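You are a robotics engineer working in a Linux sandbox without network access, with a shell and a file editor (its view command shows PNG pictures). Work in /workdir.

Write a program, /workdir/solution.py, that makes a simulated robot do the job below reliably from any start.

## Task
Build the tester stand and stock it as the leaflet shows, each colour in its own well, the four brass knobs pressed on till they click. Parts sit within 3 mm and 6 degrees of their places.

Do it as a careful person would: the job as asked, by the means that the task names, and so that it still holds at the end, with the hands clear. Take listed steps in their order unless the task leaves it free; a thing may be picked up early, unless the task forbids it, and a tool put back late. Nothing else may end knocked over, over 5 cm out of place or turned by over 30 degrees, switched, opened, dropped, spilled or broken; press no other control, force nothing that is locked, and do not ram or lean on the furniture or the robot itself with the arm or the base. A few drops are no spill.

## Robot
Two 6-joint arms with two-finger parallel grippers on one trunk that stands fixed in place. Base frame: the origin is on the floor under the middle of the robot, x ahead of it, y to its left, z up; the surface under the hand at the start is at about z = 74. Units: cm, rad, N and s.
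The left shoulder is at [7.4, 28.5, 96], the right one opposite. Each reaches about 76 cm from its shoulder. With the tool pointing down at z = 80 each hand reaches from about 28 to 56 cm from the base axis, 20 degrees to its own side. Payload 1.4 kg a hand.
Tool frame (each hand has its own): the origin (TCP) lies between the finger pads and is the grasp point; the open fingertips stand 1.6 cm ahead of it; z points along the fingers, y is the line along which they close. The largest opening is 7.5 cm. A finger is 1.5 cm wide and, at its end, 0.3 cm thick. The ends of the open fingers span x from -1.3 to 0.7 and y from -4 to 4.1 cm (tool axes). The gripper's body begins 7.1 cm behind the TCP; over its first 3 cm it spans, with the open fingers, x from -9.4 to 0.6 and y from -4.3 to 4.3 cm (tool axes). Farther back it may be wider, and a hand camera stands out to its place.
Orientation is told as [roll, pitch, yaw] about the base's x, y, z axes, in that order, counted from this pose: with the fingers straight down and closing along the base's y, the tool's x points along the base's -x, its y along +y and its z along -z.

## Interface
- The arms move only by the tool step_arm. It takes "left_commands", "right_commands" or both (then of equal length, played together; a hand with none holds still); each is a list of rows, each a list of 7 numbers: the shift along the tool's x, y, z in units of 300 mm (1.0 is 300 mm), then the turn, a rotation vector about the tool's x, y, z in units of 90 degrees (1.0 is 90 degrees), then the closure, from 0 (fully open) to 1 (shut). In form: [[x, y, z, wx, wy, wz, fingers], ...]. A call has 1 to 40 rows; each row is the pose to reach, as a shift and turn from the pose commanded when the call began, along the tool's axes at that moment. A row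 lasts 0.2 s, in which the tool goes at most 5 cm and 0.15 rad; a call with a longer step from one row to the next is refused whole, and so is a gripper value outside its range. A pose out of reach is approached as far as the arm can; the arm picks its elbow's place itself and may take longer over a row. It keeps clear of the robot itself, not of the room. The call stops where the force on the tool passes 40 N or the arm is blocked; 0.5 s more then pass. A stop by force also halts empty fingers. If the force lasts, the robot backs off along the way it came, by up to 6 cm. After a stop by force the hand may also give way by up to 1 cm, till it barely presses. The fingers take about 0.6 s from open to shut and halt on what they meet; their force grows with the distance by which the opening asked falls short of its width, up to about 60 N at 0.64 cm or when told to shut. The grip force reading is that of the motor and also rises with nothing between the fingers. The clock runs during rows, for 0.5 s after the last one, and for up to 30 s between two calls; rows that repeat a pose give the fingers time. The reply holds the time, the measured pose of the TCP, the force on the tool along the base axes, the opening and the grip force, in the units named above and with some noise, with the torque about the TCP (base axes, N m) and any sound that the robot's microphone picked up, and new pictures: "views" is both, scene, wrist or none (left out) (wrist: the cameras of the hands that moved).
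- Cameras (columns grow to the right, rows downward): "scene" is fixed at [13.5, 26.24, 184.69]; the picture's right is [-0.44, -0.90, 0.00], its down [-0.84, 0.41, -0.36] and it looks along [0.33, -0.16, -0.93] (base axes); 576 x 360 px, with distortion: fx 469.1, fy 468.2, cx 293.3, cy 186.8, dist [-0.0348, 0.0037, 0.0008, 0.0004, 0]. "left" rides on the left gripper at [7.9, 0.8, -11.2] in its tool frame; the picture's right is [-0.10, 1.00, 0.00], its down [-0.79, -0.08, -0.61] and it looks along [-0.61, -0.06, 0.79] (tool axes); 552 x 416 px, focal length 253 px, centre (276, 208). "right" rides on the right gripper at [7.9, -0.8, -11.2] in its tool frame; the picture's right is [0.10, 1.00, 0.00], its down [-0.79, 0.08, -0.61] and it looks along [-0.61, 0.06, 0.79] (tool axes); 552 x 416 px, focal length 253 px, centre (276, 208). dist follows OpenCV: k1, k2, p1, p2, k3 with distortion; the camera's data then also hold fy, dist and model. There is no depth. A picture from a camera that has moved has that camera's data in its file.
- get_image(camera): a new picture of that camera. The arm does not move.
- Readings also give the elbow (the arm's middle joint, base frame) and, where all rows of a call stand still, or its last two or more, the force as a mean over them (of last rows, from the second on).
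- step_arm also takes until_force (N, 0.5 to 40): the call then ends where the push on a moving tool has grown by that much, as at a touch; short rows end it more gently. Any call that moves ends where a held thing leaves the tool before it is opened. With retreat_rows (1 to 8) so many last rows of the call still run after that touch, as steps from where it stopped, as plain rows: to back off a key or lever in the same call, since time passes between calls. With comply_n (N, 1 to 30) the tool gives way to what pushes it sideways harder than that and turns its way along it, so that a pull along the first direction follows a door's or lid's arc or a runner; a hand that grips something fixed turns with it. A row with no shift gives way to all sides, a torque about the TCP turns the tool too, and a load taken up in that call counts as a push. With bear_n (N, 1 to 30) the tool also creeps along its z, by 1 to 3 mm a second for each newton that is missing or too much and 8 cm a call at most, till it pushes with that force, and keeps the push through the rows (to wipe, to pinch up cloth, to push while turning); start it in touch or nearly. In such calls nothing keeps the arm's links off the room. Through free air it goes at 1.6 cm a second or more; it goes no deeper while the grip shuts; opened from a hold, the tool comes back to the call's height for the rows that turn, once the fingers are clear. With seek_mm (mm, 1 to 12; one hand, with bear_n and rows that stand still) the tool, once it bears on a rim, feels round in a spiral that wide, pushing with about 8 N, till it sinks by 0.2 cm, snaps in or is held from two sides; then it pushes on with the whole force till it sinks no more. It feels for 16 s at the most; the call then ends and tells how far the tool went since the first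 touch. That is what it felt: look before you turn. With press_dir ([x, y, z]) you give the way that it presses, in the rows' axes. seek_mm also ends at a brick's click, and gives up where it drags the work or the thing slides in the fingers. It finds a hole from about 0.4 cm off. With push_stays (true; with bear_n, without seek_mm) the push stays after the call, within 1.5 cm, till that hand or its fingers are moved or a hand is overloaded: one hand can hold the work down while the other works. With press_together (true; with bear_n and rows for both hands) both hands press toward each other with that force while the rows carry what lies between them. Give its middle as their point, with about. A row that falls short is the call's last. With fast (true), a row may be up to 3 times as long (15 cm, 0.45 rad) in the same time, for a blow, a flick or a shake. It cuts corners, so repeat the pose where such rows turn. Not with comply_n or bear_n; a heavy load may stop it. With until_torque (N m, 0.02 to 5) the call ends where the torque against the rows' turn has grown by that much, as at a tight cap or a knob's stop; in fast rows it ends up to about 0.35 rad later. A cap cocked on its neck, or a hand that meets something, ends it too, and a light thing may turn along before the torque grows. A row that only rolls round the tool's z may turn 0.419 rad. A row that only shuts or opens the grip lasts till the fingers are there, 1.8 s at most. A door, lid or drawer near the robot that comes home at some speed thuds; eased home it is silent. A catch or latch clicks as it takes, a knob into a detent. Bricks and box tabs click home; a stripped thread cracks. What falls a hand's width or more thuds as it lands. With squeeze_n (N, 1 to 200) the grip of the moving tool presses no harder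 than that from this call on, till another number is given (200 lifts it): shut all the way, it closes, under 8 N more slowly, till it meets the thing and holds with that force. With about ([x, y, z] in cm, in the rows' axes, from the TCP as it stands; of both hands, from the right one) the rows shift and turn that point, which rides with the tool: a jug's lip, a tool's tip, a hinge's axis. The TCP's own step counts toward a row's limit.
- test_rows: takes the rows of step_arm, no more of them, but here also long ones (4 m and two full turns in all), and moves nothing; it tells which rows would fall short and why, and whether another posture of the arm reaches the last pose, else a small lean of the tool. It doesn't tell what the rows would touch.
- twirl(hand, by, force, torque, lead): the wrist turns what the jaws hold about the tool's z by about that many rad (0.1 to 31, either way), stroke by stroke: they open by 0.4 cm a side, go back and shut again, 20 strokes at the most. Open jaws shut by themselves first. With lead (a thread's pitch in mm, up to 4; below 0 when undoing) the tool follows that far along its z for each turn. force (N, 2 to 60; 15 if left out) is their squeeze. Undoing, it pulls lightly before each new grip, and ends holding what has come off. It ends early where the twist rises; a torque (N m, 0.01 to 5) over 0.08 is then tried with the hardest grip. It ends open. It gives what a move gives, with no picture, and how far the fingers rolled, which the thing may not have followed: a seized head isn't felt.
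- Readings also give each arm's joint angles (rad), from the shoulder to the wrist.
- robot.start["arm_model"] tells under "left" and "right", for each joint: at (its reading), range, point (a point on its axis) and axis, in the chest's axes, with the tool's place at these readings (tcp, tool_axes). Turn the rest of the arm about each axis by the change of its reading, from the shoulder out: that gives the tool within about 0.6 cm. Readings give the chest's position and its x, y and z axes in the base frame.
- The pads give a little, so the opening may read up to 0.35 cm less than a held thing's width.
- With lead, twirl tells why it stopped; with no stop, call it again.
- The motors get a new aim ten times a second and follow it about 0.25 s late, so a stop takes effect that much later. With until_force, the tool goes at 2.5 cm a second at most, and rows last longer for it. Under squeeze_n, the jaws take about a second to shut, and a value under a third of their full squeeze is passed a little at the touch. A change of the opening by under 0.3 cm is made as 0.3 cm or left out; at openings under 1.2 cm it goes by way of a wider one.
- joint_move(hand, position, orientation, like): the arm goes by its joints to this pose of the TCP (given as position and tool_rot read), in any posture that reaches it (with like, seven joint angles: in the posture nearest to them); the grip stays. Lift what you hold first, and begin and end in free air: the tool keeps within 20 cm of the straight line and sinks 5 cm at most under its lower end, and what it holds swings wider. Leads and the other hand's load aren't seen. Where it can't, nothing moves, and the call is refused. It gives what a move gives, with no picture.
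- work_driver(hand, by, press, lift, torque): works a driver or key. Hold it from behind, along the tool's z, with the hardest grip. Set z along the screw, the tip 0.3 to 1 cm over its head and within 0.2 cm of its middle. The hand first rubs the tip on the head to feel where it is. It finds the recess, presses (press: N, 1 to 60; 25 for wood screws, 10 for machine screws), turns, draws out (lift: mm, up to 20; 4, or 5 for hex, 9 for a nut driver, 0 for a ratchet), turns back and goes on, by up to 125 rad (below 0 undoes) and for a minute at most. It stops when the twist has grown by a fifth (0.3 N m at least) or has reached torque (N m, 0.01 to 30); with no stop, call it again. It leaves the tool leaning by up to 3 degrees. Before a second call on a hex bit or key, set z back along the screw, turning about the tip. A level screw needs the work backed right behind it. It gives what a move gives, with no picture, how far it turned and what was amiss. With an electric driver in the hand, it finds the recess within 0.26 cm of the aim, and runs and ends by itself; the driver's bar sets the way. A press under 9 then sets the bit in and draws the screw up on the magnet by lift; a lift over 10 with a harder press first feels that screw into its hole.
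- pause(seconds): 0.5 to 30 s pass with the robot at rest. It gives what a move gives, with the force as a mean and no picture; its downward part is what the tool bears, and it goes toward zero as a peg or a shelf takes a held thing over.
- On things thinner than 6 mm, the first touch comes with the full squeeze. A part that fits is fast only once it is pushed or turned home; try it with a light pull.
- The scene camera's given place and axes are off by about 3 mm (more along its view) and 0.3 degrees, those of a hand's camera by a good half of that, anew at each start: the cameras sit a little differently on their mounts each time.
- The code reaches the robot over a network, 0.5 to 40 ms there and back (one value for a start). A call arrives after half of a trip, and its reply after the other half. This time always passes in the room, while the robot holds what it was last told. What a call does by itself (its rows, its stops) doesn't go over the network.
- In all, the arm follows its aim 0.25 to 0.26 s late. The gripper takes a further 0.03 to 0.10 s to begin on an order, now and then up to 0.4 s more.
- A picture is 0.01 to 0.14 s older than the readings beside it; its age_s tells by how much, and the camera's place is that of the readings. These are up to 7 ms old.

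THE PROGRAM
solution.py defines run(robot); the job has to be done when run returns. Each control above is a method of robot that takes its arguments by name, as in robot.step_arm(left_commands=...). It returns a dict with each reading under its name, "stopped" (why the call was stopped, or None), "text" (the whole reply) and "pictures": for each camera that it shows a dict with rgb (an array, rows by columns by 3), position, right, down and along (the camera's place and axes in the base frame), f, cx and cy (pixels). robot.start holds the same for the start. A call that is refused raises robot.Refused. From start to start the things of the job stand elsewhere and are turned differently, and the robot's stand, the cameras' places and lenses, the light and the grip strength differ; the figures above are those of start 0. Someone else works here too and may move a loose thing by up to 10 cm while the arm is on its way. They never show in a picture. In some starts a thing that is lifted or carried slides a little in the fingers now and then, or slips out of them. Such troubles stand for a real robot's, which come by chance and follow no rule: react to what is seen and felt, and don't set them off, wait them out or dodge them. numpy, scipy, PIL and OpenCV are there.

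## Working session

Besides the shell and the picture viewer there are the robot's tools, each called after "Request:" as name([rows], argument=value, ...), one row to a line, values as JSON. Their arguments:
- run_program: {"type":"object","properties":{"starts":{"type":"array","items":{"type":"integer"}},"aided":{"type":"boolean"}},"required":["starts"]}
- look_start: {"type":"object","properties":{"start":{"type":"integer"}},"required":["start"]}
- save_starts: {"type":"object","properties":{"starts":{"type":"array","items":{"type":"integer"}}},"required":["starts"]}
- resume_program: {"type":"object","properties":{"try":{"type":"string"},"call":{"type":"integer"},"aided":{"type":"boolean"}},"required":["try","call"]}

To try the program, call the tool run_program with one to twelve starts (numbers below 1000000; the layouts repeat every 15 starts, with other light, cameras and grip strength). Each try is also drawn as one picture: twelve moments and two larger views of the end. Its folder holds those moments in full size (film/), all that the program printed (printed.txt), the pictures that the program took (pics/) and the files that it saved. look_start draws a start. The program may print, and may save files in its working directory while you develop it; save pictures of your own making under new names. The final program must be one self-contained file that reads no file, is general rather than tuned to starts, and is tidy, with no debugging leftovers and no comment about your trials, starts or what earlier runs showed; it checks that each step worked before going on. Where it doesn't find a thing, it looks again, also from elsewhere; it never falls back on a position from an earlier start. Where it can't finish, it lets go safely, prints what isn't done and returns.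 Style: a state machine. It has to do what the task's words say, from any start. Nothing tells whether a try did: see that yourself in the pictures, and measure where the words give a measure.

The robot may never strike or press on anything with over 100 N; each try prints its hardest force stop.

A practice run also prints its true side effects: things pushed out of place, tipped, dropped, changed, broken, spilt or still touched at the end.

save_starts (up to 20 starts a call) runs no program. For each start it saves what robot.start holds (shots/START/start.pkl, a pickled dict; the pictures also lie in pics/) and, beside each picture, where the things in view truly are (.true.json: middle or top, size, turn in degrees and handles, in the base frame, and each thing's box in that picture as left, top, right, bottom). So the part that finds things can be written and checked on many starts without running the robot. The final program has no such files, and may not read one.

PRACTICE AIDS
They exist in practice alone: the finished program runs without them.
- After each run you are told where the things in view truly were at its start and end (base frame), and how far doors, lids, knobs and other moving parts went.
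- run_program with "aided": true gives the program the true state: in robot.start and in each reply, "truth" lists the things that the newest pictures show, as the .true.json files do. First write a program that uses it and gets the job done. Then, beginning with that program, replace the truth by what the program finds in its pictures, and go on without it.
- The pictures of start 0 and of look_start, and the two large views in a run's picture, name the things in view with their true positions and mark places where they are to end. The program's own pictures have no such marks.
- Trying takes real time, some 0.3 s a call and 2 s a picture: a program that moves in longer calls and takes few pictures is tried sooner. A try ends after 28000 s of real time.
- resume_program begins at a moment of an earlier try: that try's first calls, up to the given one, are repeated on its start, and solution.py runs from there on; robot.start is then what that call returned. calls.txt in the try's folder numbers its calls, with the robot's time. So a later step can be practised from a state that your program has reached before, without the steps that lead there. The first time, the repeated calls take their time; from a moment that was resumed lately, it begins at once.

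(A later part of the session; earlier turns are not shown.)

```bash
cd /workdir; ls; wc -l src/*.py; cat src/00* src/10_geom.py src/20_kin.py
```

```text
dev
pics
runs
shots
solution.py
src
start0
tmp
  111 src/10_geom.py
   71 src/20_kin.py
   95 src/30_shapes.py
   73 src/32_parts.py
  163 src/35_belief.py
  269 src/40_vision.py
  191 src/50_plan.py
  161 src/55_scene.py
  119 src/57_steps.py
  261 src/60_arm.py
  278 src/90_job.py
 1792 total
from contextlib import suppress
from enum import Enum, auto
from functools import cached_property

import cv2
import numpy as np
from scipy.linalg import block_diag
from scipy.optimize import linear_sum_assignment
from scipy.spatial.transform import Rotation

TABLE = 74.0
UP = np.array([0.0, 0.0, 1.0])
rad = np.radians
norm = np.linalg.norm


# ---------------------------------------------------------------- rigid motions
# Poses are 4 x 4 matrices in cm; most of these functions also take stacks of them.

def rot_about(axis, angle):
    i, j = (axis + 1) % 3, (axis + 2) % 3
    R = np.zeros(np.shape(angle) + (3, 3))
    R[..., axis, axis] = 1
    R[..., i, i] = R[..., j, j] = np.cos(angle)
    R[..., j, i] = np.sin(angle)
    R[..., i, j] = -R[..., j, i]
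    return R


def rot_x(angle):
    return rot_about(0, angle)


def rot_y(angle):
    return rot_about(1, angle)


def rot_z(angle):
    return rot_about(2, angle)


def rot(vector):
    return cv2.Rodrigues(np.asarray(vector, float))[0]


def rotvec(R):
    return Rotation.from_matrix(R).as_rotvec()


def frame(R=np.eye(3), p=(0, 0, 0)):
    T = np.zeros(np.broadcast_shapes(R.shape[:-2], np.shape(p)[:-1]) + (4, 4))
    T[..., :3, :3], T[..., :3, 3], T[..., 3, 3] = R, p, 1
    return T


def shift(x=0.0, y=0.0, z=0.0):
    return frame(p=np.stack(np.broadcast_arrays(x, y, z), -1))


def flat(x, y, yaw=0.0, z=TABLE):
    return shift(x, y, z) @ frame(rot_z(yaw))


def inv(T):
    back = np.swapaxes(T[..., :3, :3], -1, -2)
    return frame(back, -(back @ T[..., :3, 3:])[..., 0])


def apply(T, points):
    points = np.asarray(points, float)
    moved = points @ np.swapaxes(T[..., :3, :3], -1, -2)
    return moved + (T[..., :3, 3] if points.ndim == 1 else T[..., None, :3, 3])


def twist(x):
    """The motion made of a shift x[:3] and a rotation vector x[3:]."""
    return frame(rot(x[3:]), x[:3])


def untwist(T):
    return np.r_[T[:3, 3], rotvec(T[:3, :3])]


def adjoint(T):
    """Carries a small twist from T's own axes into its parent's."""
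    A = np.zeros((6, 6))
    A[:3, :3] = A[3:, 3:] = T[:3, :3]
    A[:3, 3:] = np.cross(T[:3, 3], T[:3, :3].T).T
    return A


def spreads(shifts, turns):
    """A twist's covariance from standard deviations in cm and degrees."""
    return np.diag(np.r_[np.broadcast_to(shifts, 3), rad(np.broadcast_to(turns, 3))] ** 2 + 1e-10)


def yaw_of(T):
    return np.arctan2(T[..., 1, 0], T[..., 0, 0])


def tilt_of(T):
    return np.arccos(np.clip(T[..., 2, 2], -1, 1))


def wrap(angle):
    return (angle + np.pi) % (2 * np.pi) - np.pi


def grid(*axes):
    """Every combination of the given values, as one flat array for each axis."""
    return [a.ravel() for a in np.meshgrid(*[np.atleast_1d(a).astype(float) for a in axes], indexing="ij")]


# ---------------------------------------------------------------- arm kinematics
# Joints: swing, shoulder, elbow, wrist pitch, wrist bend, roll; the same signs on both arms.

TOOL_DOWN = np.diag([-1.0, 1.0, -1.0])
SHOULDER = {"left": np.array([6.0, 30.0, 96.0]), "right": np.array([6.0, -30.0, 96.0])}
MIRROR = {"left": 1.0, "right": -1.0}
UPPER_ARM, FOREARM, WRIST_LINK = 26.4, np.array([24.5, 0.0, 6.0]), 7.4
WRIST_IN_TOOL = np.array([-4.4, 0.0, -16.63])
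JOINT_LOW = np.array([-2.5, -1.535, 0.245, -1.535, -1.535, -2.059])
JOINT_HIGH = np.array([2.5, 2.059, 3.054, 1.535, 1.535, 2.059])


def linkage(side, q):
    """The tool's pose, and each joint's point and axis."""
    R1 = rot_z(q[..., 0])
    R2 = R1 @ rot_y(q[..., 1])
    R3 = R2 @ rot_y(q[..., 2] - np.pi / 2)
    R4 = R3 @ rot_y(q[..., 3] - np.pi / 2)
    R5 = R4 @ rot_x(-q[..., 4])
    R6 = R5 @ rot_z(-q[..., 5]) @ TOOL_DOWN
    shoulder = SHOULDER[side] + 2.0 * R1[..., 0]
    elbow = shoulder + UPPER_ARM * R2[..., 2]
    pitch = elbow + R3 @ FOREARM
    wrist = pitch - WRIST_LINK * R4[..., 2]
    points = np.stack([SHOULDER[side] + 0 * shoulder, shoulder, elbow, pitch, wrist, wrist], -2)
    axes = np.stack([R1[..., 2], R1[..., 1], R1[..., 1], R1[..., 1], -R4[..., 0], -R5[..., 2]], -2)
    return frame(R6, wrist - R6 @ WRIST_IN_TOOL), points, axes


def forward(side, q):
    return linkage(side, q)[0]


def jacobian(side, q, point):
    """How a point that rides on the tool shifts (rows 0 to 2) and turns (3 to 5) with each joint."""
    _, points, axes = linkage(side, q)
    return np.vstack([np.cross(axes, point - points).T, axes.T])


def inverse(side, T):
    """The joints for a tool pose; beyond the arm's reach, the elbow comes out under its limit."""
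    x, y, z = np.moveaxis(apply(T, WRIST_IN_TOOL) - SHOULDER[side], -1, 0)
    swing = np.arctan2(y, x)
    along = (rot_z(-swing) @ T[..., :3, :3])[..., 2]
    bend = -np.arcsin(np.clip(along[..., 1], -1, 1))
    lean = np.arctan2(-along[..., 0], -along[..., 2])
    out, up = np.hypot(x, y) - 2.0 + WRIST_LINK * np.sin(lean), z + WRIST_LINK * np.cos(lean)
    forearm = norm(FOREARM)
    cosine = (out ** 2 + up ** 2 - UPPER_ARM ** 2 - forearm ** 2) / (2 * UPPER_ARM * forearm)
    fold = np.arccos(np.clip(cosine, -1, 1))
    elbow = fold + np.arctan2(FOREARM[2], FOREARM[0])
    shoulder = np.arctan2(out, up) - np.arctan2(forearm * np.sin(fold), UPPER_ARM + forearm * np.cos(fold))
    rest = np.swapaxes(rot_z(swing) @ rot_y(lean) @ rot_x(-bend), -1, -2) @ T[..., :3, :3] @ TOOL_DOWN
    pitch = lean - shoulder - elbow + np.pi
    return np.stack([swing, shoulder, elbow - 2 * np.maximum(cosine - 1, 0), pitch, bend, -yaw_of(rest)], -1)


def joint_room(q):
    """How far the tightest joint is from where it stops being of use, in rad."""
    return np.minimum(q - JOINT_LOW - [0, 0.7, 0.17, 0, 0.15, 0], JOINT_HIGH - q - [0, 0, 0.4, 0, 0.15, 0]).min(-1)


def within_reach(q, margin=0.0):
    return np.clip(q, JOINT_LOW + 0.02 + margin, JOINT_HIGH - 0.02 - margin)


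def tool_pose(position, yaw=0.0, pitch=0.0):
    """Fingers down, then leant forward by pitch and turned to face yaw."""
    return frame(rot_z(yaw) @ rot_y(-np.asarray(pitch)) @ TOOL_DOWN, position)cat: 'src/00*': No such file or directory
```

```bash
cd /workdir; cat src/30_shapes.py src/32_parts.py
```

```text
# ---------------------------------------------------------------- shapes of the things

def line(a, b, step=0.5):
    """Samples along a straight edge: rows of point and direction."""
    a, b = np.array(a, float), np.array(b, float)
    length = norm(b - a)
    trim = min(0.2, length / 3)
    at = np.linspace(trim, length - trim, max(2, int(length / step)))
    along = (b - a) / length
    return np.hstack([a + at[:, None] * along, np.tile(along, (len(at), 1))])


def outline(corners, step=0.5):
    return np.vstack([line(a, b, step) for a, b in zip(corners, corners[1:] + corners[:1])])


def oblong(x, y, z, half_x, half_y, step=0.5):
    return outline([(x + i * half_x, y + j * half_y, z) for i, j in ((-1, -1), (1, -1), (1, 1), (-1, 1))], step)


def ring(x, y, z, radius, count=20):
    a = np.arange(count) * 2 * np.pi / count
    return np.c_[x + radius * np.cos(a), y + radius * np.sin(a), z + 0 * a, -np.sin(a), np.cos(a), 0 * a]


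def block(half_x, half_y, top, bottom=0.0, step=0.5):
    uprights = [line((x, y, bottom), (x, y, top), step) for x in (-half_x, half_x) for y in (-half_y, half_y)]
    return np.vstack([oblong(0, 0, z, half_x, half_y, step) for z in (bottom, top)] + uprights)


class Shape:
    """Edges to look for, and solids that hide and obstruct, about the middle of a thing's underside.

    boxes: (x0, y0, z0, x1, y1, z1). rods: upright cylinders (x, y, radius, z0, z1).
    flanks: stretches of rod (the same five numbers) whose two sides show as edges. glass: rods that hide nothing.
    spots: for each colour, points that show it. crisp: the least share of its edges that a picture of it shows.
    """

    def __init__(self, edges=(), boxes=(), rods=(), flanks=(), glass=(), spots=None, crisp=0.75):
        self.edges = np.vstack(edges) if len(edges) else np.zeros((0, 6))
        self.boxes = np.array(boxes, float).reshape(-1, 6)
        self.rods = np.array(rods, float).reshape(-1, 5)
        self.flanks = np.array(flanks, float).reshape(-1, 5)
        self.all_rods = np.vstack([self.rods, np.reshape(glass, (-1, 5))])
        self.spots, self.crisp = spots or {}, crisp
        around = [(x - r, y - r, z0, x + r, y + r, z1) for x, y, r, z0, z1 in self.all_rods]
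        corners = np.vstack([self.boxes, np.reshape(around, (-1, 6))]).reshape(-1, 3)
        self.low, self.high = corners.min(0), corners.max(0)
        self.middle = (self.low + self.high) / 2

    def edges_from(self, eye):
        found = [self.edges]
        for x, y, radius, z0, z1 in self.flanks:
            to_eye = eye[:2] - (x, y)
            turn = np.arccos(min(1.0, radius / norm(to_eye)))
            for a in np.arctan2(to_eye[1], to_eye[0]) + np.array([turn, -turn]):
                px, py = x + radius * np.cos(a), y + radius * np.sin(a)
                found.append(line((px, py, z0 - 0.1), (px, py, z1 + 0.1), 0.15))
        return np.vstack(found)

    def hides(self, points, eye, inset=0.06):
        ray = points - eye
        ray[np.abs(ray) < 1e-9] = 1e-9
        hidden = np.zeros(len(points), bool)
        for box in self.boxes:
            a, b = (box[:3] + inset - eye) / ray, (box[3:] - inset - eye) / ray
            enter, leave = np.minimum(a, b).max(1), np.maximum(a, b).min(1)
            hidden |= (enter < leave) & (enter < 1) & (leave > 0)
        for x, y, radius, z0, z1 in self.rods:
            start = eye[:2] - (x, y)
            a, b = (ray[:, :2] ** 2).sum(1), ray[:, :2] @ start
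            root = np.sqrt(np.maximum(b * b - a * (start @ start - (radius - inset) ** 2), 0))
            low, high = (z0 + inset - eye[2]) / ray[:, 2], (z1 - inset - eye[2]) / ray[:, 2]
            enter = np.maximum((-b - root) / a, np.minimum(low, high))
            leave = np.minimum((-b + root) / a, np.maximum(low, high))
            hidden |= (enter < leave) & (enter < 1) & (leave > 0)
        return hidden

    def distance(self, points):
        """How far each point is from the solids; below zero inside."""
        least = np.full(len(points), np.inf)
        for box in self.boxes:
            gap = np.maximum(box[:3] - points, points - box[3:])
            least = np.minimum(least, norm(np.maximum(gap, 0), axis=1) + np.minimum(gap.max(1), 0))
        for x, y, radius, z0, z1 in self.all_rods:
            gap = np.c_[norm(points[:, :2] - (x, y), axis=1) - radius, np.maximum(z0 - points[:, 2], points[:, 2] - z1)]
            least = np.minimum(least, norm(np.maximum(gap, 0), axis=1) + np.minimum(gap.max(1), 0))
        return least


def slab(half_x, half_y, height):
    return -half_x, -half_y, 0, half_x, half_y, height



def wells(x, ys, z, radius, count=20):
    return [ring(x, y, z - 0.04, radius, count) for y in ys]


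def lattice(xs, ys, zs):
    return np.column_stack(grid(xs, ys, zs))


def stepped_panel():
    profile = [(-5.5, 0), (5.5, 0), (5.5, HIGH_STEP), (-0.1, HIGH_STEP), (-0.1, LOW_STEP), (-5.5, LOW_STEP)]
    edges = [outline([(x, y, z) for x, z in profile]) for y in (-0.6, 0.6)]
    edges += [line((x, -0.6, z), (x, 0.6, z), 0.3) for x, z in profile]
    edges += [ring(x, 0, z, 0.29, 10) for x, z in PINS]
    return Shape(edges, [slab(5.5, 0.6, LOW_STEP), (-0.1, -0.6, 0, 5.5, 0.6, HIGH_STEP)],
                 [(x, 0, 0.3, z, z + PIN) for x, z in PINS], [(x, 0, 0.29, z + 0.1, z + PIN - 0.3) for x, z in PINS],
                 spots={"shaded walnut": np.vstack([lattice((-4, -1), 0, 3), lattice((1, 4), 0, 7.5)])})


def tester_bottle(colour):
    rings = ((8.2, 0.845, 16), (6.33, 0.845, 16), (3.81, 1.535, 24), (1.98, 1.535, 24), (0.98, 1.28, 20))
    return Shape([ring(0, 0, *r) for r in rings], rods=[(0, 0, 0.85, 5.5, 8.2), (0, 0, 1.3, 1.0, 5.3), (0, 0, 1.54, 1.98, 3.81)],
                 flanks=[(0, 0, 0.845, 6.5, 8.0), (0, 0, 1.28, 4.0, 4.9), (0, 0, 1.535, 2.1, 3.7)],
                 glass=[(0, 0, 1.54, 0, 5.9)], spots={colour: lattice(0, (-0.4, 0.4), (3.9, 6.0, 7.0, 8.0))}, crisp=0.55)


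def printed_leaflet():
    rules = [line((0, -20.1, z), (0, 20.1, z), 1.5) for z in (9.45, 18.25, 27.0)]
    sheet = outline([(0, -21.05, 0), (0, 21.05, 0), (0, 21.05, 30.1), (0, -21.05, 30.1)], 1.0)
    plan = outline([(0, -7.4, 1.15), (0, -17.85, 1.15), (0, -17.85, 8.0), (0, -7.4, 8.0)], 0.3)
    return Shape([sheet, plan] + rules, [(0, -21.05, 0, 0.3, 21.05, 30.1)],
                 spots={"print": lattice(0, (-8.2, -11.4, -13.8, -16.2), (1.6, 3.2))})


BASE_TOP, SHELF_TOP, RACK_TOP, TRAY_TOP = 2.4, 1.4, 2.0, 1.8
SLOT_X, SIDE_YS, WELL_YS = 3.0, (12.5, -12.5), (7.0, 0.0, -7.0)
FRONT_ROW_X, JAR_Y, HOLDER_YS = -6.6, 9.0, (2.0, -2.0, -6.0, -10.0)
LOW_STEP, HIGH_STEP, PIN = 4.6, 9.0, 2.2
PINS = ((-2.85, LOW_STEP), (2.25, HIGH_STEP))
UPPER_HOLE_X, UPPER_WELL_X, BOARD_SLOT_X = -0.5, -0.72, 1.9
POCKET_YS, TRAY_YS = (-11.55, -6.05), (6.75, 2.25, -2.25, -6.75)
PANEL_DEPTH, BOARD_DEPTH, WELL_DEPTH, JAR_DEPTH, PEG = 1.6, 1.0, 0.7, 0.8, 1.2
PLAN_DOTS = [(0, y, z) for z in (6.35, 4.6) for y in (-10.15, -12.6, -15.08)]
BLANK_PAPER = (0, -6.3, 5.5)

BASE = Shape([block(9.8, 15.0, BASE_TOP, 0.3)] + wells(FRONT_ROW_X, [JAR_Y], BASE_TOP, 2.19, 24)
             + [oblong(SLOT_X, y, BASE_TOP - 0.03, 5.57, 0.67) for y in SIDE_YS]
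             + wells(FRONT_ROW_X, HOLDER_YS, BASE_TOP, 0.31, 8), [slab(9.8, 15.0, BASE_TOP)],
             spots={"walnut": lattice((-8.8, -3.5, 3, 8.8), (-14, -7, 0, 7, 14), BASE_TOP)})
PANEL = stepped_panel()
SHELF_SPOTS = {"maple": lattice((-1.6, 0.8), (-13.5, -10, -3.5, 3.5, 10, 13.5), SHELF_TOP)}
PLAIN_SHELF = Shape([block(2.5, 14.5, SHELF_TOP)] + wells(0, SIDE_YS, SHELF_TOP, 0.35, 10) + wells(0, WELL_YS, SHELF_TOP, 1.63),
                    [slab(2.5, 14.5, SHELF_TOP)], spots=SHELF_SPOTS)
SLOTTED_SHELF = Shape([block(2.8, 14.5, SHELF_TOP), oblong(BOARD_SLOT_X, 0, SHELF_TOP - 0.03, 0.25, 8.08)]
                      + wells(UPPER_HOLE_X, SIDE_YS, SHELF_TOP, 0.35, 10) + wells(UPPER_WELL_X, WELL_YS, SHELF_TOP, 1.63),
                      [slab(2.8, 14.5, SHELF_TOP)], spots=SHELF_SPOTS)
BOARD = Shape([block(0.2, 8.0, 12.5)], [slab(0.2, 8.0, 12.5)], spots={"maroon": lattice(-0.2, (-7, -2.5, 2.5, 7), (2.6, 5, 7, 11.8))})
RACK = Shape([block(6.3, 13.25, RACK_TOP)] + [oblong(0, y, RACK_TOP - 0.03, 5.6, 0.7) for y in POCKET_YS],
             [slab(6.3, 13.25, RACK_TOP)], spots={"grey": lattice(-5, (-2, 3, 8, 12), RACK_TOP)}, crisp=0.7)
TRAY = Shape([block(4.2, 9.0, TRAY_TOP)], [slab(4.2, 9.0, TRAY_TOP)],
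             spots={"grey": lattice((-3.4, 0.5), (-8.3, -4.5, 0, 4.5, 8.3), TRAY_TOP)}, crisp=0.68)
KNOB = Shape([ring(0, 0, 0, 0.675, 16), ring(0, 0, 1.74, 0.59, 16)], rods=[(0, 0, 0.68, 0, 1.75)],
             flanks=[(0, 0, 0.675, 0.1, 1.0), (0, 0, 0.66, 1.3, 1.6)], spots={"brass": lattice(0, 0, (0.5, 1.2))})
HOLDER = Shape([ring(0, 0, PEG, 0.59, 16), ring(0, 0, 3.4, 0.59, 16)] + [line((0, y, 3.8), (0, y, 8.4), 0.3) for y in (-0.36, 0.36)],
               [(-0.07, -0.35, 3.4, 0.07, 0.35, 8.4)], [(0, 0, 0.6, PEG, 3.4), (0, 0, 0.28, 0, PEG)],
               [(0, 0, 0.59, PEG + 0.1, 3.3), (0, 0, 0.27, 0.3, PEG - 0.1)], spots={"grey": lattice(0, 0, (1.8, 2.8))})
JAR = Shape([ring(0, 0, z, r, 24) for z, r in ((4.95, 2.04), (3.7, 2.07), (2.9, 2.1), (1.66, 2.1), (0.1, 2.05))],
            rods=[(0, 0, 2.08, 0, 5.0)], flanks=[(0, 0, 2.06, 0.4, 1.6), (0, 0, 2.07, 4.0, 4.7)],
            spots={"lid": lattice((-1, 1), (-1, 1), 4.95), "coffee": lattice(-1.9, (-0.8, 0, 0.8), (0.9, 3.3)),
                   "label": lattice(-1.95, (-0.8, 0, 0.8), 2.3)}, crisp=0.65)
LEAFLET = printed_leaflet()
EASEL = Shape(boxes=[(0.5, -21, 0, 15.0, 21, 0.5)], crisp=0.7)
```

```bash
cd /workdir; cat src/35_belief.py
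```

```text
# ---------------------------------------------------------------- what is known, and how well

class Belief:
    """One Kalman filter over the errors in the poses of arms, cameras and things.

    Each member has a slot in the error vector, tells how its pose (a twist in its own axes)
    depends on that vector, and takes corrections.
    """

    def __init__(self):
        self.members, self.covariance = [], np.zeros((0, 0))

    def join(self, member, covariance):
        self.members.append(member)
        self.covariance = block_diag(self.covariance, covariance)
        return slice(len(self.covariance) - len(covariance), len(self.covariance))

    def spread(self, H):
        return H @ self.covariance @ H.T

    def learn(self, H, prior, x, posterior):
        """Takes in that H times the errors, once spread as prior, has been narrowed to x and posterior."""
        gain = np.linalg.solve(prior, H @ self.covariance).T
        self.covariance -= gain @ (prior - posterior) @ gain.T
        self.covariance = (self.covariance + self.covariance.T) / 2
        for member in self.members:
            member.correct(gain[member.slot] @ x)

    def measure(self, H, x, deviation):
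        self.learn(H, self.spread(H) + deviation ** 2 * np.eye(len(x)), x, 0)

    def loosen(self, slot, covariance, kept=1.0):
        self.covariance[slot] *= kept
        self.covariance[:, slot] *= kept
        self.covariance[slot, slot] += covariance

    def redefine(self, slot, H):
        F = np.eye(len(self.covariance))
        F[slot] = H
        self.covariance = F @ self.covariance @ F.T


class Thing:
    """Something whose place is kept relative to what carries it: another thing, an arm, or the table (None)."""

    def __init__(self, belief, name, shape=None, grip=None):
        self.belief, self.name, self.shape, self.grip = belief, name, shape, grip
        self.place = self.carrier = self.seat = self.home = None
        self.slot = belief.join(self, spreads(0, 0))

    @property
    def root(self):
        return self.carrier.root if isinstance(self.carrier, Thing) else self

    @property
    def known(self):
        return self.root.place is not None

    @property
    def pose(self):
        return self.place if self.carrier is None else self.carrier.pose @ self.place

    def sensitivity(self):
        if self.carrier is None:
            H = np.zeros((6, len(self.belief.covariance)))
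        else:
            H = adjoint(inv(self.place)) @ self.carrier.sensitivity()
        H[:, self.slot] += np.eye(6)
        return H

    def sensitivity_from(self, other):
        """The same for the pose as seen from another member."""
        return self.sensitivity() - adjoint(inv(self.pose) @ other.pose) @ other.sensitivity()

    def correct(self, change):
        if self.place is not None:
            self.place = self.place @ twist(change)

    def loosen(self, covariance):
        self.belief.loosen(self.slot, covariance)

    def put(self, carrier, place, covariance):
        self.carrier, self.place = carrier, place
        self.belief.loosen(self.slot, covariance, kept=0.0)
        return self

    def hand_over(self, carrier):
        self.belief.redefine(self.slot, self.sensitivity_from(carrier))
        self.carrier, self.place = carrier, inv(carrier.pose) @ self.pose

    def pinched_by(self, arm, hold):
        """Hands the thing to an arm whose fingers have centred it and squared it up; hold is the tool's pose as meant."""
        self.hand_over(arm)
        to_own = adjoint(inv(self.place) @ frame(p=PINCH))
        self.loosen(to_own @ spreads((0.06, 0.3, 0.06), (2, 0.6, 2)) @ to_own.T)
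        if self.grip.round:
            points = [(0, 0, apply(hold, PINCH)[2] + z) for z in (-1, 1)]
        else:
            points = apply(hold, PINCH + np.array([(-1, 0, -1), (1, 0, -1), (0, 0, 1)]))
        across = self.place[1, :3]
        H = np.c_[np.tile(across, (len(points), 1)), np.cross(points, across)] @ self.sensitivity_from(arm)
        self.belief.measure(H, -apply(self.place, points)[:, 1], 0.015)


class Limb:
    """An arm's true pose from its readings.

    Each joint is off by a constant and the whole arm by a small motion, which about cancel for a hand over the middle of the table.
    Each joint also lags by its gear's play, and the tool is off by a twist that changes as the arm moves.
    """

    OFFSETS = np.array([0.012, 0.012, 0.03, 0.06, 0.035, 0.06])
    PLAY = np.array([2.8, 1.2, 0.4, 0.6, 1.7, 1.1]) / 1000
    MOUNT, FLEX, JITTER = spreads(0.3, (0.2, 0.7, 0)), spreads(0.12, 0.28), spreads(0.03, 0.08)

    def __init__(self, belief, side):
        self.belief, self.side, self.q, self.width = belief, side, None, None
        self.offsets, self.mount, self.flex, self.lag = np.zeros((4, 6))
        self.middle, self.via = np.array([40, MIRROR[side] * 29, 94]), []
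        causes = block_diag(np.diag(self.OFFSETS), np.sqrt(self.MOUNT))
        causes[6:9, :6] = -jacobian(side, inverse(side, tool_pose(self.middle)), self.middle)[:3] * self.OFFSETS
        self.slot = belief.join(self, block_diag(causes @ causes.T, self.FLEX))
        self.camera = Thing(belief, "camera").put(self, nominal_mount(side), spreads(0.15, 0.22))

    @property
    def stand(self):
        return frame(p=self.middle) @ twist(self.mount) @ frame(p=-self.middle)

    def pose_at(self, q):
        return self.stand @ forward(self.side, q + self.offsets + self.lag) @ twist(self.flex)

    def joints_for(self, pose):
        return inverse(self.side, inv(self.stand) @ pose @ inv(twist(self.flex))) - self.offsets - self.lag

    def jacobian(self, q, point):
        return jacobian(self.side, q + self.offsets, apply(inv(self.stand), point))

    @property
    def pose(self):
        return self.pose_at(self.q)

    def sensitivity(self):
        pose, H = self.pose, np.zeros((6, len(self.belief.covariance)))
        joints = block_diag(pose[:3, :3].T, pose[:3, :3].T) @ self.jacobian(self.q, pose[:3, 3])
        H[:, self.slot] = np.hstack([joints, adjoint(inv(pose) @ frame(p=self.middle)), np.eye(6)])
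        return H

    def correct(self, change):
        self.offsets, self.mount, self.flex = np.array([self.offsets, self.mount, self.flex]) + change.reshape(3, 6)

    def read(self, reply):
        angles = Rotation.from_euler("xyz", reply[f"{self.side}_tool_rot"])
        q = inverse(self.side, frame(angles.as_matrix() @ TOOL_DOWN, reply[f"{self.side}_position"]))
        before = q if self.q is None else self.q
        for step in np.diff([before, *self.via, q], axis=0):
            self.lag = np.clip(self.lag - step * (np.abs(step) > self.PLAY / 3), -self.PLAY, self.PLAY)
        moved = norm(q - before)
        kept = np.exp(-moved / 0.9)
        noise = (1 - kept ** 2) * self.FLEX + min(0.1 + moved / 0.01, 1) * self.JITTER
        self.belief.loosen(slice(self.slot.stop - 6, self.slot.stop), noise, kept)
        self.q, self.flex, self.via, self.width = q, kept * self.flex, [], reply[f"{self.side}_width"]
```

```bash
cd /workdir; cat src/40_vision.py
```

```text
# ---------------------------------------------------------------- pictures

CAMERA_PLACE = np.array([7.9, 0.8, -11.2])
CAMERA_AXES = np.array([[-0.096, 0.9954, 0.001], [-0.786, -0.076, -0.6135], [-0.6107, -0.059, 0.7897]])
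FINGER = np.array([(0.65, 0.0, 1.3), (0.65, 0.3, 1.3), (-0.7, 0.0, 1.5), (-0.7, 0.3, 1.5), (0.65, 0.7, -1.6), (-3.1, 0.0, -1.6),
                   (0.65, 2.4, -5.2), (-5.2, 0.0, -3.9), (0.65, 2.4, -7.1), (0.65, 0.0, -7.1), (-5.2, 0.0, -7.1)])
COLOURS = {"walnut": (0.62, 0.44, 0.33), "shaded walnut": (0.4, 0.28, 0.2), "maple": (1.1, 0.93, 0.7), "maroon": (0.34, 0.15, 0.15),
           "grey": (0.56, 0.58, 0.6), "brass": (0.6, 0.46, 0.17), "coffee": (0.25, 0.19, 0.16), "print": (0.45, 0.35, 0.31),
           "lid": (0.65, 0.6, 0.59), "label": (0.6, 0.53, 0.38),
           "green": (0.33, 0.68, 0.32), "orange": (1.1, 0.66, 0.37), "blue": (0.26, 0.41, 0.85),
           "pink": (1.02, 0.63, 0.78), "purple": (0.6, 0.38, 0.85), "red": (0.78, 0.26, 0.24)}


def nominal_mount(side):
    m = MIRROR[side]
    axes = CAMERA_AXES * [1, m, 1] * np.array([m, 1, 1])[:, None]
    return frame(Rotation.from_matrix(axes.T).as_matrix(), CAMERA_PLACE * [1, m, 1])


def chroma(rgb):
    return rgb / (np.sum(rgb, -1, keepdims=True) + 1e-6)


def likeness(rgb, name):
    """How much white-balanced colours look like the named one, from 0 to 1."""
    wanted = np.array(COLOURS[name])
    leeway = 0.02 + 0.25 * norm(chroma(wanted) - 1 / 3)
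    lightness = np.log((rgb.sum(-1) + 0.03) / wanted.sum()) / (0.15 + 4 * leeway)
    return np.exp(-0.5 * ((chroma(rgb) - chroma(wanted)) ** 2).sum(-1) / leeway ** 2 - 0.5 * lightness ** 2)


class Picture:
    """A hand camera's picture. It is of use until that arm moves."""

    def __init__(self, data, limb, white=None):
        rgb = np.asarray(data["rgb"], np.float32)
        self.camera, self.focal = limb.camera, data["f"]
        self.centre = np.array([data["cx"] - 0.5, data["cy"] - 0.5])
        self.size = np.array(rgb.shape[1::-1])
        self.white = np.percentile(rgb[:self.size[1] // 2:4, ::4], 90, axis=(0, 1)).astype(np.float32) if white is None else white
        self.colour, self.colour_maps = rgb / self.white, {}
        self.smooth = cv2.GaussianBlur(self.colour ** 0.8, (0, 0), 0.6)
        self.blocked = np.zeros(rgb.shape[:2], np.uint8)
        self.block_fingers(limb, 4)
        self.block_out(limb, [(0.7, y, z) for y in (-6.5, 6.5) for z in (-6.7, -11.0)], 4)

    def pixels(self, in_camera):
        return in_camera[..., :2] / np.maximum(in_camera[..., 2:], 0.5) * self.focal + self.centre

    def index(self, pixels):
        whole = np.clip(pixels.round().astype(int), 0, self.size - 1)
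        return whole[..., 1], whole[..., 0]

    def block_out(self, limb, in_tool, margin):
        points = apply(inv(self.camera.pose) @ limb.pose, in_tool)
        if points[:, 2].min() > 0.5:
            hull = cv2.convexHull(np.clip(self.pixels(points), -5000, 5000).round().astype(np.int32))
            cv2.fillConvexPoly(self.blocked, hull, 1)
            cv2.polylines(self.blocked, [hull], True, 1, 2 * margin + 1)

    def block_spheres(self, centres, radii):
        for point, radius in zip(apply(inv(self.camera.pose), centres), radii):
            if point[2] > radius + 1:
                cv2.circle(self.blocked, self.pixels(point).round().astype(int).tolist(), int(self.focal * radius / point[2]), 1, -1)

    def block_fingers(self, limb, margin):
        for sign in (1, -1):
            finger = (FINGER + [0, limb.width / 2, 0]) * [1, sign, 1]
            for part in (finger[:6], finger[4:]):
                self.block_out(limb, part, margin)

    def shows(self, pixels):
        return ((pixels > 3) & (pixels < self.size - 4)).all(-1) & (self.blocked[self.index(pixels)] == 0)

    @cached_property
    def response(self):
        """For eight directions, the strength of the best edge across it within three pixels."""
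        gx, gy = (cv2.Sobel(self.smooth, cv2.CV_32F, *order) / 8 for order in ((1, 0), (0, 1)))
        xx, xy, yy = (gx * gx).sum(2), (gx * gy).sum(2), (gy * gy).sum(2)
        strength = np.minimum(np.sqrt(xx + yy) / 0.08, 1) * (self.blocked == 0)
        direction = np.arctan2(2 * xy, xx - yy)
        disc = cv2.getStructuringElement(cv2.MORPH_ELLIPSE, (7, 7))
        maps = [strength * np.maximum(np.cos(direction - k * np.pi / 4), 0) ** 2 for k in range(8)]
        return np.array([cv2.GaussianBlur(cv2.dilate(m, disc), (0, 0), 1.5) for m in maps])

    def colour_scores(self, colour, in_camera):
        if colour not in self.colour_maps:
            scores = np.where(self.blocked, 0, cv2.blur(likeness(self.colour, colour), (3, 3)) - 0.2)
            scores[[0, -1]] = scores[:, [0, -1]] = 0
            self.colour_maps[colour] = scores
        return self.colour_maps[colour][self.index(self.pixels(in_camera))]

    def project(self, T, edges):
        """Edge samples under one pose in the camera's axes, or a stack of poses: points, pixels and normals."""
        points = apply(T, edges[:, :3])
        pixels = self.pixels(points)
        along = self.pixels(apply(T, edges[:, :3] + 0.01 * edges[:, 3:])) - pixels
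        along /= norm(along, axis=-1, keepdims=True) + 1e-12
        return points, pixels, along[..., ::-1] * (-1, 1)

    def edge_scores(self, poses, edges):
        _, pixels, normals = self.project(poses, edges)
        bins = np.round(np.arctan2(normals[..., 1], normals[..., 0]) * 8 / np.pi).astype(int) % 8
        return np.where(self.shows(pixels), self.response[(bins, *self.index(pixels))] - 0.3, 0).mean(-1), pixels

    def nearest_edges(self, pixels, normals, reach):
        """Along each normal, the offset of the likeliest edge within reach pixels, and how clear it is (0 to 1)."""
        offsets = np.arange(-reach - 1.5, reach + 1.6, 0.5)
        tangents = normals[:, ::-1] * (1, -1)
        profile = 0
        for aside in (-1, 0, 1):
            at = (pixels[:, None] + offsets[:, None] * normals[:, None] + aside * tangents[:, None]).astype(np.float32)
            profile = profile + cv2.remap(self.smooth, at[..., 0], at[..., 1], cv2.INTER_LINEAR, borderMode=cv2.BORDER_REPLICATE) / 3
        slope = norm(profile[:, 2:] - profile[:, :-2], axis=2)
        before, here, after, offsets = slope[:, :-2], slope[:, 1:-1], slope[:, 2:], offsets[2:-2]
        merit = np.sqrt(here) * ((here >= before) & (here >= after)) * np.exp(-0.5 * (offsets / reach) ** 2)
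        best = np.arange(len(pixels)), merit.argmax(1)
        fine = 0.25 * (before[best] - after[best]) / np.minimum(before[best] - 2 * here[best] + after[best], -1e-9)
        clarity = np.clip((here[best] - 0.015) / 0.06, 0, 1) * (merit[best] > 0)
        return offsets[best[1]] + np.clip(fine, -0.5, 0.5), clarity


def distinct_best(scores, pixels, apart, keep):
    chosen = []
    for i in np.argsort(-scores)[:300]:
        if all(np.abs(pixels[i] - pixels[k]).mean() > apart for k in chosen):
            chosen.append(i)
        if len(chosen) == keep:
            break
    return chosen


class Fit:
    """Matches the edges of things that move as one to a picture.

    The unknown is a twist of the first thing as the camera sees it; the belief, and any slack, hold it to zero.
    Misses count in pixels or, close up, in units of FINEST cm.
    """

    INDEPENDENT, FINEST = 20, 0.07

    def __init__(self, picture, group, others=(), slack=0):
        self.picture, self.thing, self.slack = picture, group[0], slack
        back = inv(self.thing.pose)
        self.group = [(t, back @ t.pose) for t in group]
        self.solids = self.group + [(t, back @ t.pose) for t in others if t not in group]
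        self.guess = inv(back @ picture.camera.pose)
        self.H = self.thing.sensitivity_from(picture.camera)
        self.prior = self.thing.belief.spread(self.H) + spreads(0.015, 0.05) + slack
        self.x = np.zeros(6)
        self.edges = self.visible_edges()
        points, pixels, _ = picture.project(self.guess, self.edges)
        self.count = int((picture.shows(pixels) & (points[:, 2] > 1)).sum())
        self.share = self.surprise = 0

    @property
    def relative(self):
        return self.guess @ twist(self.x)

    def unhidden(self, points, solids):
        eye, clear = inv(self.relative)[:3, 3], np.ones(len(points), bool)
        for thing, T in solids:
            back = inv(T)
            clear &= ~thing.shape.hides(apply(back, points), apply(back, eye))
        return clear

    def visible_edges(self):
        eye, edges = inv(self.relative)[:3, 3], []
        for thing, T in self.group:
            own = thing.shape.edges_from(apply(inv(T), eye))
            edges.append(np.hstack([apply(T, own[:, :3]), own[:, 3:] @ T[:3, :3].T]))
        edges = np.vstack(edges)
        return edges[self.unhidden(edges[:, :3], self.solids)]

    def refine(self, x, reaches):
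        """The twist that puts the edges on those nearby, with the rows, misses and weights of that match."""
        picture, information = self.picture, np.linalg.inv(self.prior)
        for reach in reaches:
            points, pixels, normals = picture.project(self.guess @ twist(x), self.edges)
            seen = picture.shows(pixels) & (points[:, 2] > 1)
            if seen.sum() < 6:
                return x, np.zeros((0, 6)), np.zeros(0), np.zeros(0), np.zeros(0)
            own, normals = self.edges[seen, :3], normals[seen]
            grain = np.maximum(self.FINEST * picture.focal / points[seen, 2:], 1)
            offsets, clarity = picture.nearest_edges(pixels[seen], normals * grain, reach)
            targets, normals = pixels[seen] + offsets[:, None] * normals * grain, normals / grain
            for _ in range(4):
                T = self.guess @ twist(x)
                points = apply(T, own)
                misses = ((targets - picture.pixels(points)) * normals).sum(1)
                pull = np.c_[normals, -(normals * points[:, :2]).sum(1) / points[:, 2]] * picture.focal / points[:, 2:]
                J = np.c_[pull @ self.guess[:3, :3], np.cross(own, pull @ T[:3, :3])]
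                weights = clarity / (1 + (misses / (0.25 * reach)) ** 2) / (0.4 * reach) ** 2
                step = np.linalg.solve(J.T @ (J * weights[:, None]) + information, J.T @ (weights * misses) - information @ x)
                x, misses = x + step, misses - J @ step
        return x, J, misses, weights, clarity

    def starts(self):
        """The guess and, if the edges may be far from it, the best of many random twists."""
        def poses_at(xs):
            return self.guess @ frame(Rotation.from_rotvec(xs[:, 3:]).as_matrix(), xs[:, :3])

        edges = self.edges[self.picture.shows(self.picture.project(self.guess, self.edges)[1])]
        edges = edges[::max(1, len(edges) // 70)]
        draws = np.random.default_rng(0).multivariate_normal(np.zeros(6), self.prior, 2400, method="eigh")
        scatter = np.median(norm(self.picture.pixels(apply(poses_at(draws[:30]), edges[:, :3])).std(0), axis=1))
        if scatter < 1.5:
            return [np.zeros(6)], (4, 2.5)
        xs = 1.3 * draws[:int(25 * scatter ** 2)]
        if scatter > 6:
            best = xs[distinct_best(*self.picture.edge_scores(poses_at(xs), edges), 4, 8)]
            xs = (best[:, None] + 0.3 * draws[:200]).reshape(-1, 6)
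        return [np.zeros(6)] + list(xs[distinct_best(*self.picture.edge_scores(poses_at(xs), edges), 2.5, 5)]), (6, 4, 2.5)

    def run(self):
        if self.count < 8:
            return self
        information, best = np.linalg.inv(self.prior), -np.inf
        starts, reaches = self.starts()
        for x in starts:
            x, _, misses, _, clarity = self.refine(x, reaches)
            merit = (clarity * np.exp(-0.5 * (misses / 0.6) ** 2) - 0.25).sum() - 0.5 * x @ information @ x
            if merit > best:
                best, self.x = merit, x
        self.edges = self.visible_edges()
        self.x, J, misses, weights, clarity = self.refine(self.x, (2.5, 1.5, 1.5))
        self.count = len(misses)
        self.share = ((np.abs(misses) < 0.8) & (clarity > 0.1)).sum() / max(self.count, 1)
        weights = weights * min(1, self.INDEPENDENT / max(self.count, 1))
        self.weight, self.pull = J.T @ (J * weights[:, None]), J.T @ (weights * (misses + J @ self.x))
        estimate = np.linalg.solve(self.weight + information, self.pull)
        self.surprise = np.sqrt(estimate @ information @ estimate)
        return self

    def tint(self):
        """How well the colours agree where the things should show them; None if none is in sight."""
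        agreement = []
        for thing, T in self.group:
            for colour, points in thing.shape.spots.items():
                points = apply(T, points)
                pixels = self.picture.pixels(apply(self.relative, points))
                seen = self.picture.shows(pixels) & self.unhidden(points, [s for s in self.solids if s[0] is not thing])
                agreement += list(likeness(self.picture.colour[self.picture.index(pixels[seen])], colour))
        return np.mean(agreement) if agreement else None

    def accept(self, slack=0):
        self.thing.loosen(self.slack + slack)
        posterior = np.linalg.inv(self.weight + np.linalg.inv(self.prior + slack))
        self.thing.belief.learn(self.H, self.prior + slack, posterior @ self.pull, posterior)


def likely_places(picture, group, places, keep=4):
    """Of many places for the group's first thing, those where colours and edges agree best with the picture."""
    back, to_camera = inv(group[0].pose), inv(picture.camera.pose)
    middles = apply(to_camera, places[:, :3, 3] + 2 * UP)
    pixels = picture.pixels(middles)
    places = places[(middles[:, 2] > 3) & ((pixels > -60) & (pixels < picture.size + 60)).all(1)]
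    if len(places) == 0:
        return []
    tints = np.hstack([picture.colour_scores(colour, apply(to_camera @ places, apply(back @ thing.pose, points)))
                       for thing in group for colour, points in thing.shape.spots.items()]).mean(1)
    order = np.argsort(-tints)[:2500]
    places, tints = places[order], tints[order]
    group[0].place = places[0]
    edges = Fit(picture, group).edges
    scores, pixels = picture.edge_scores(to_camera @ places, edges[::max(1, len(edges) // 80)])
    return places[distinct_best(scores + tints, pixels, 6, keep)]
```

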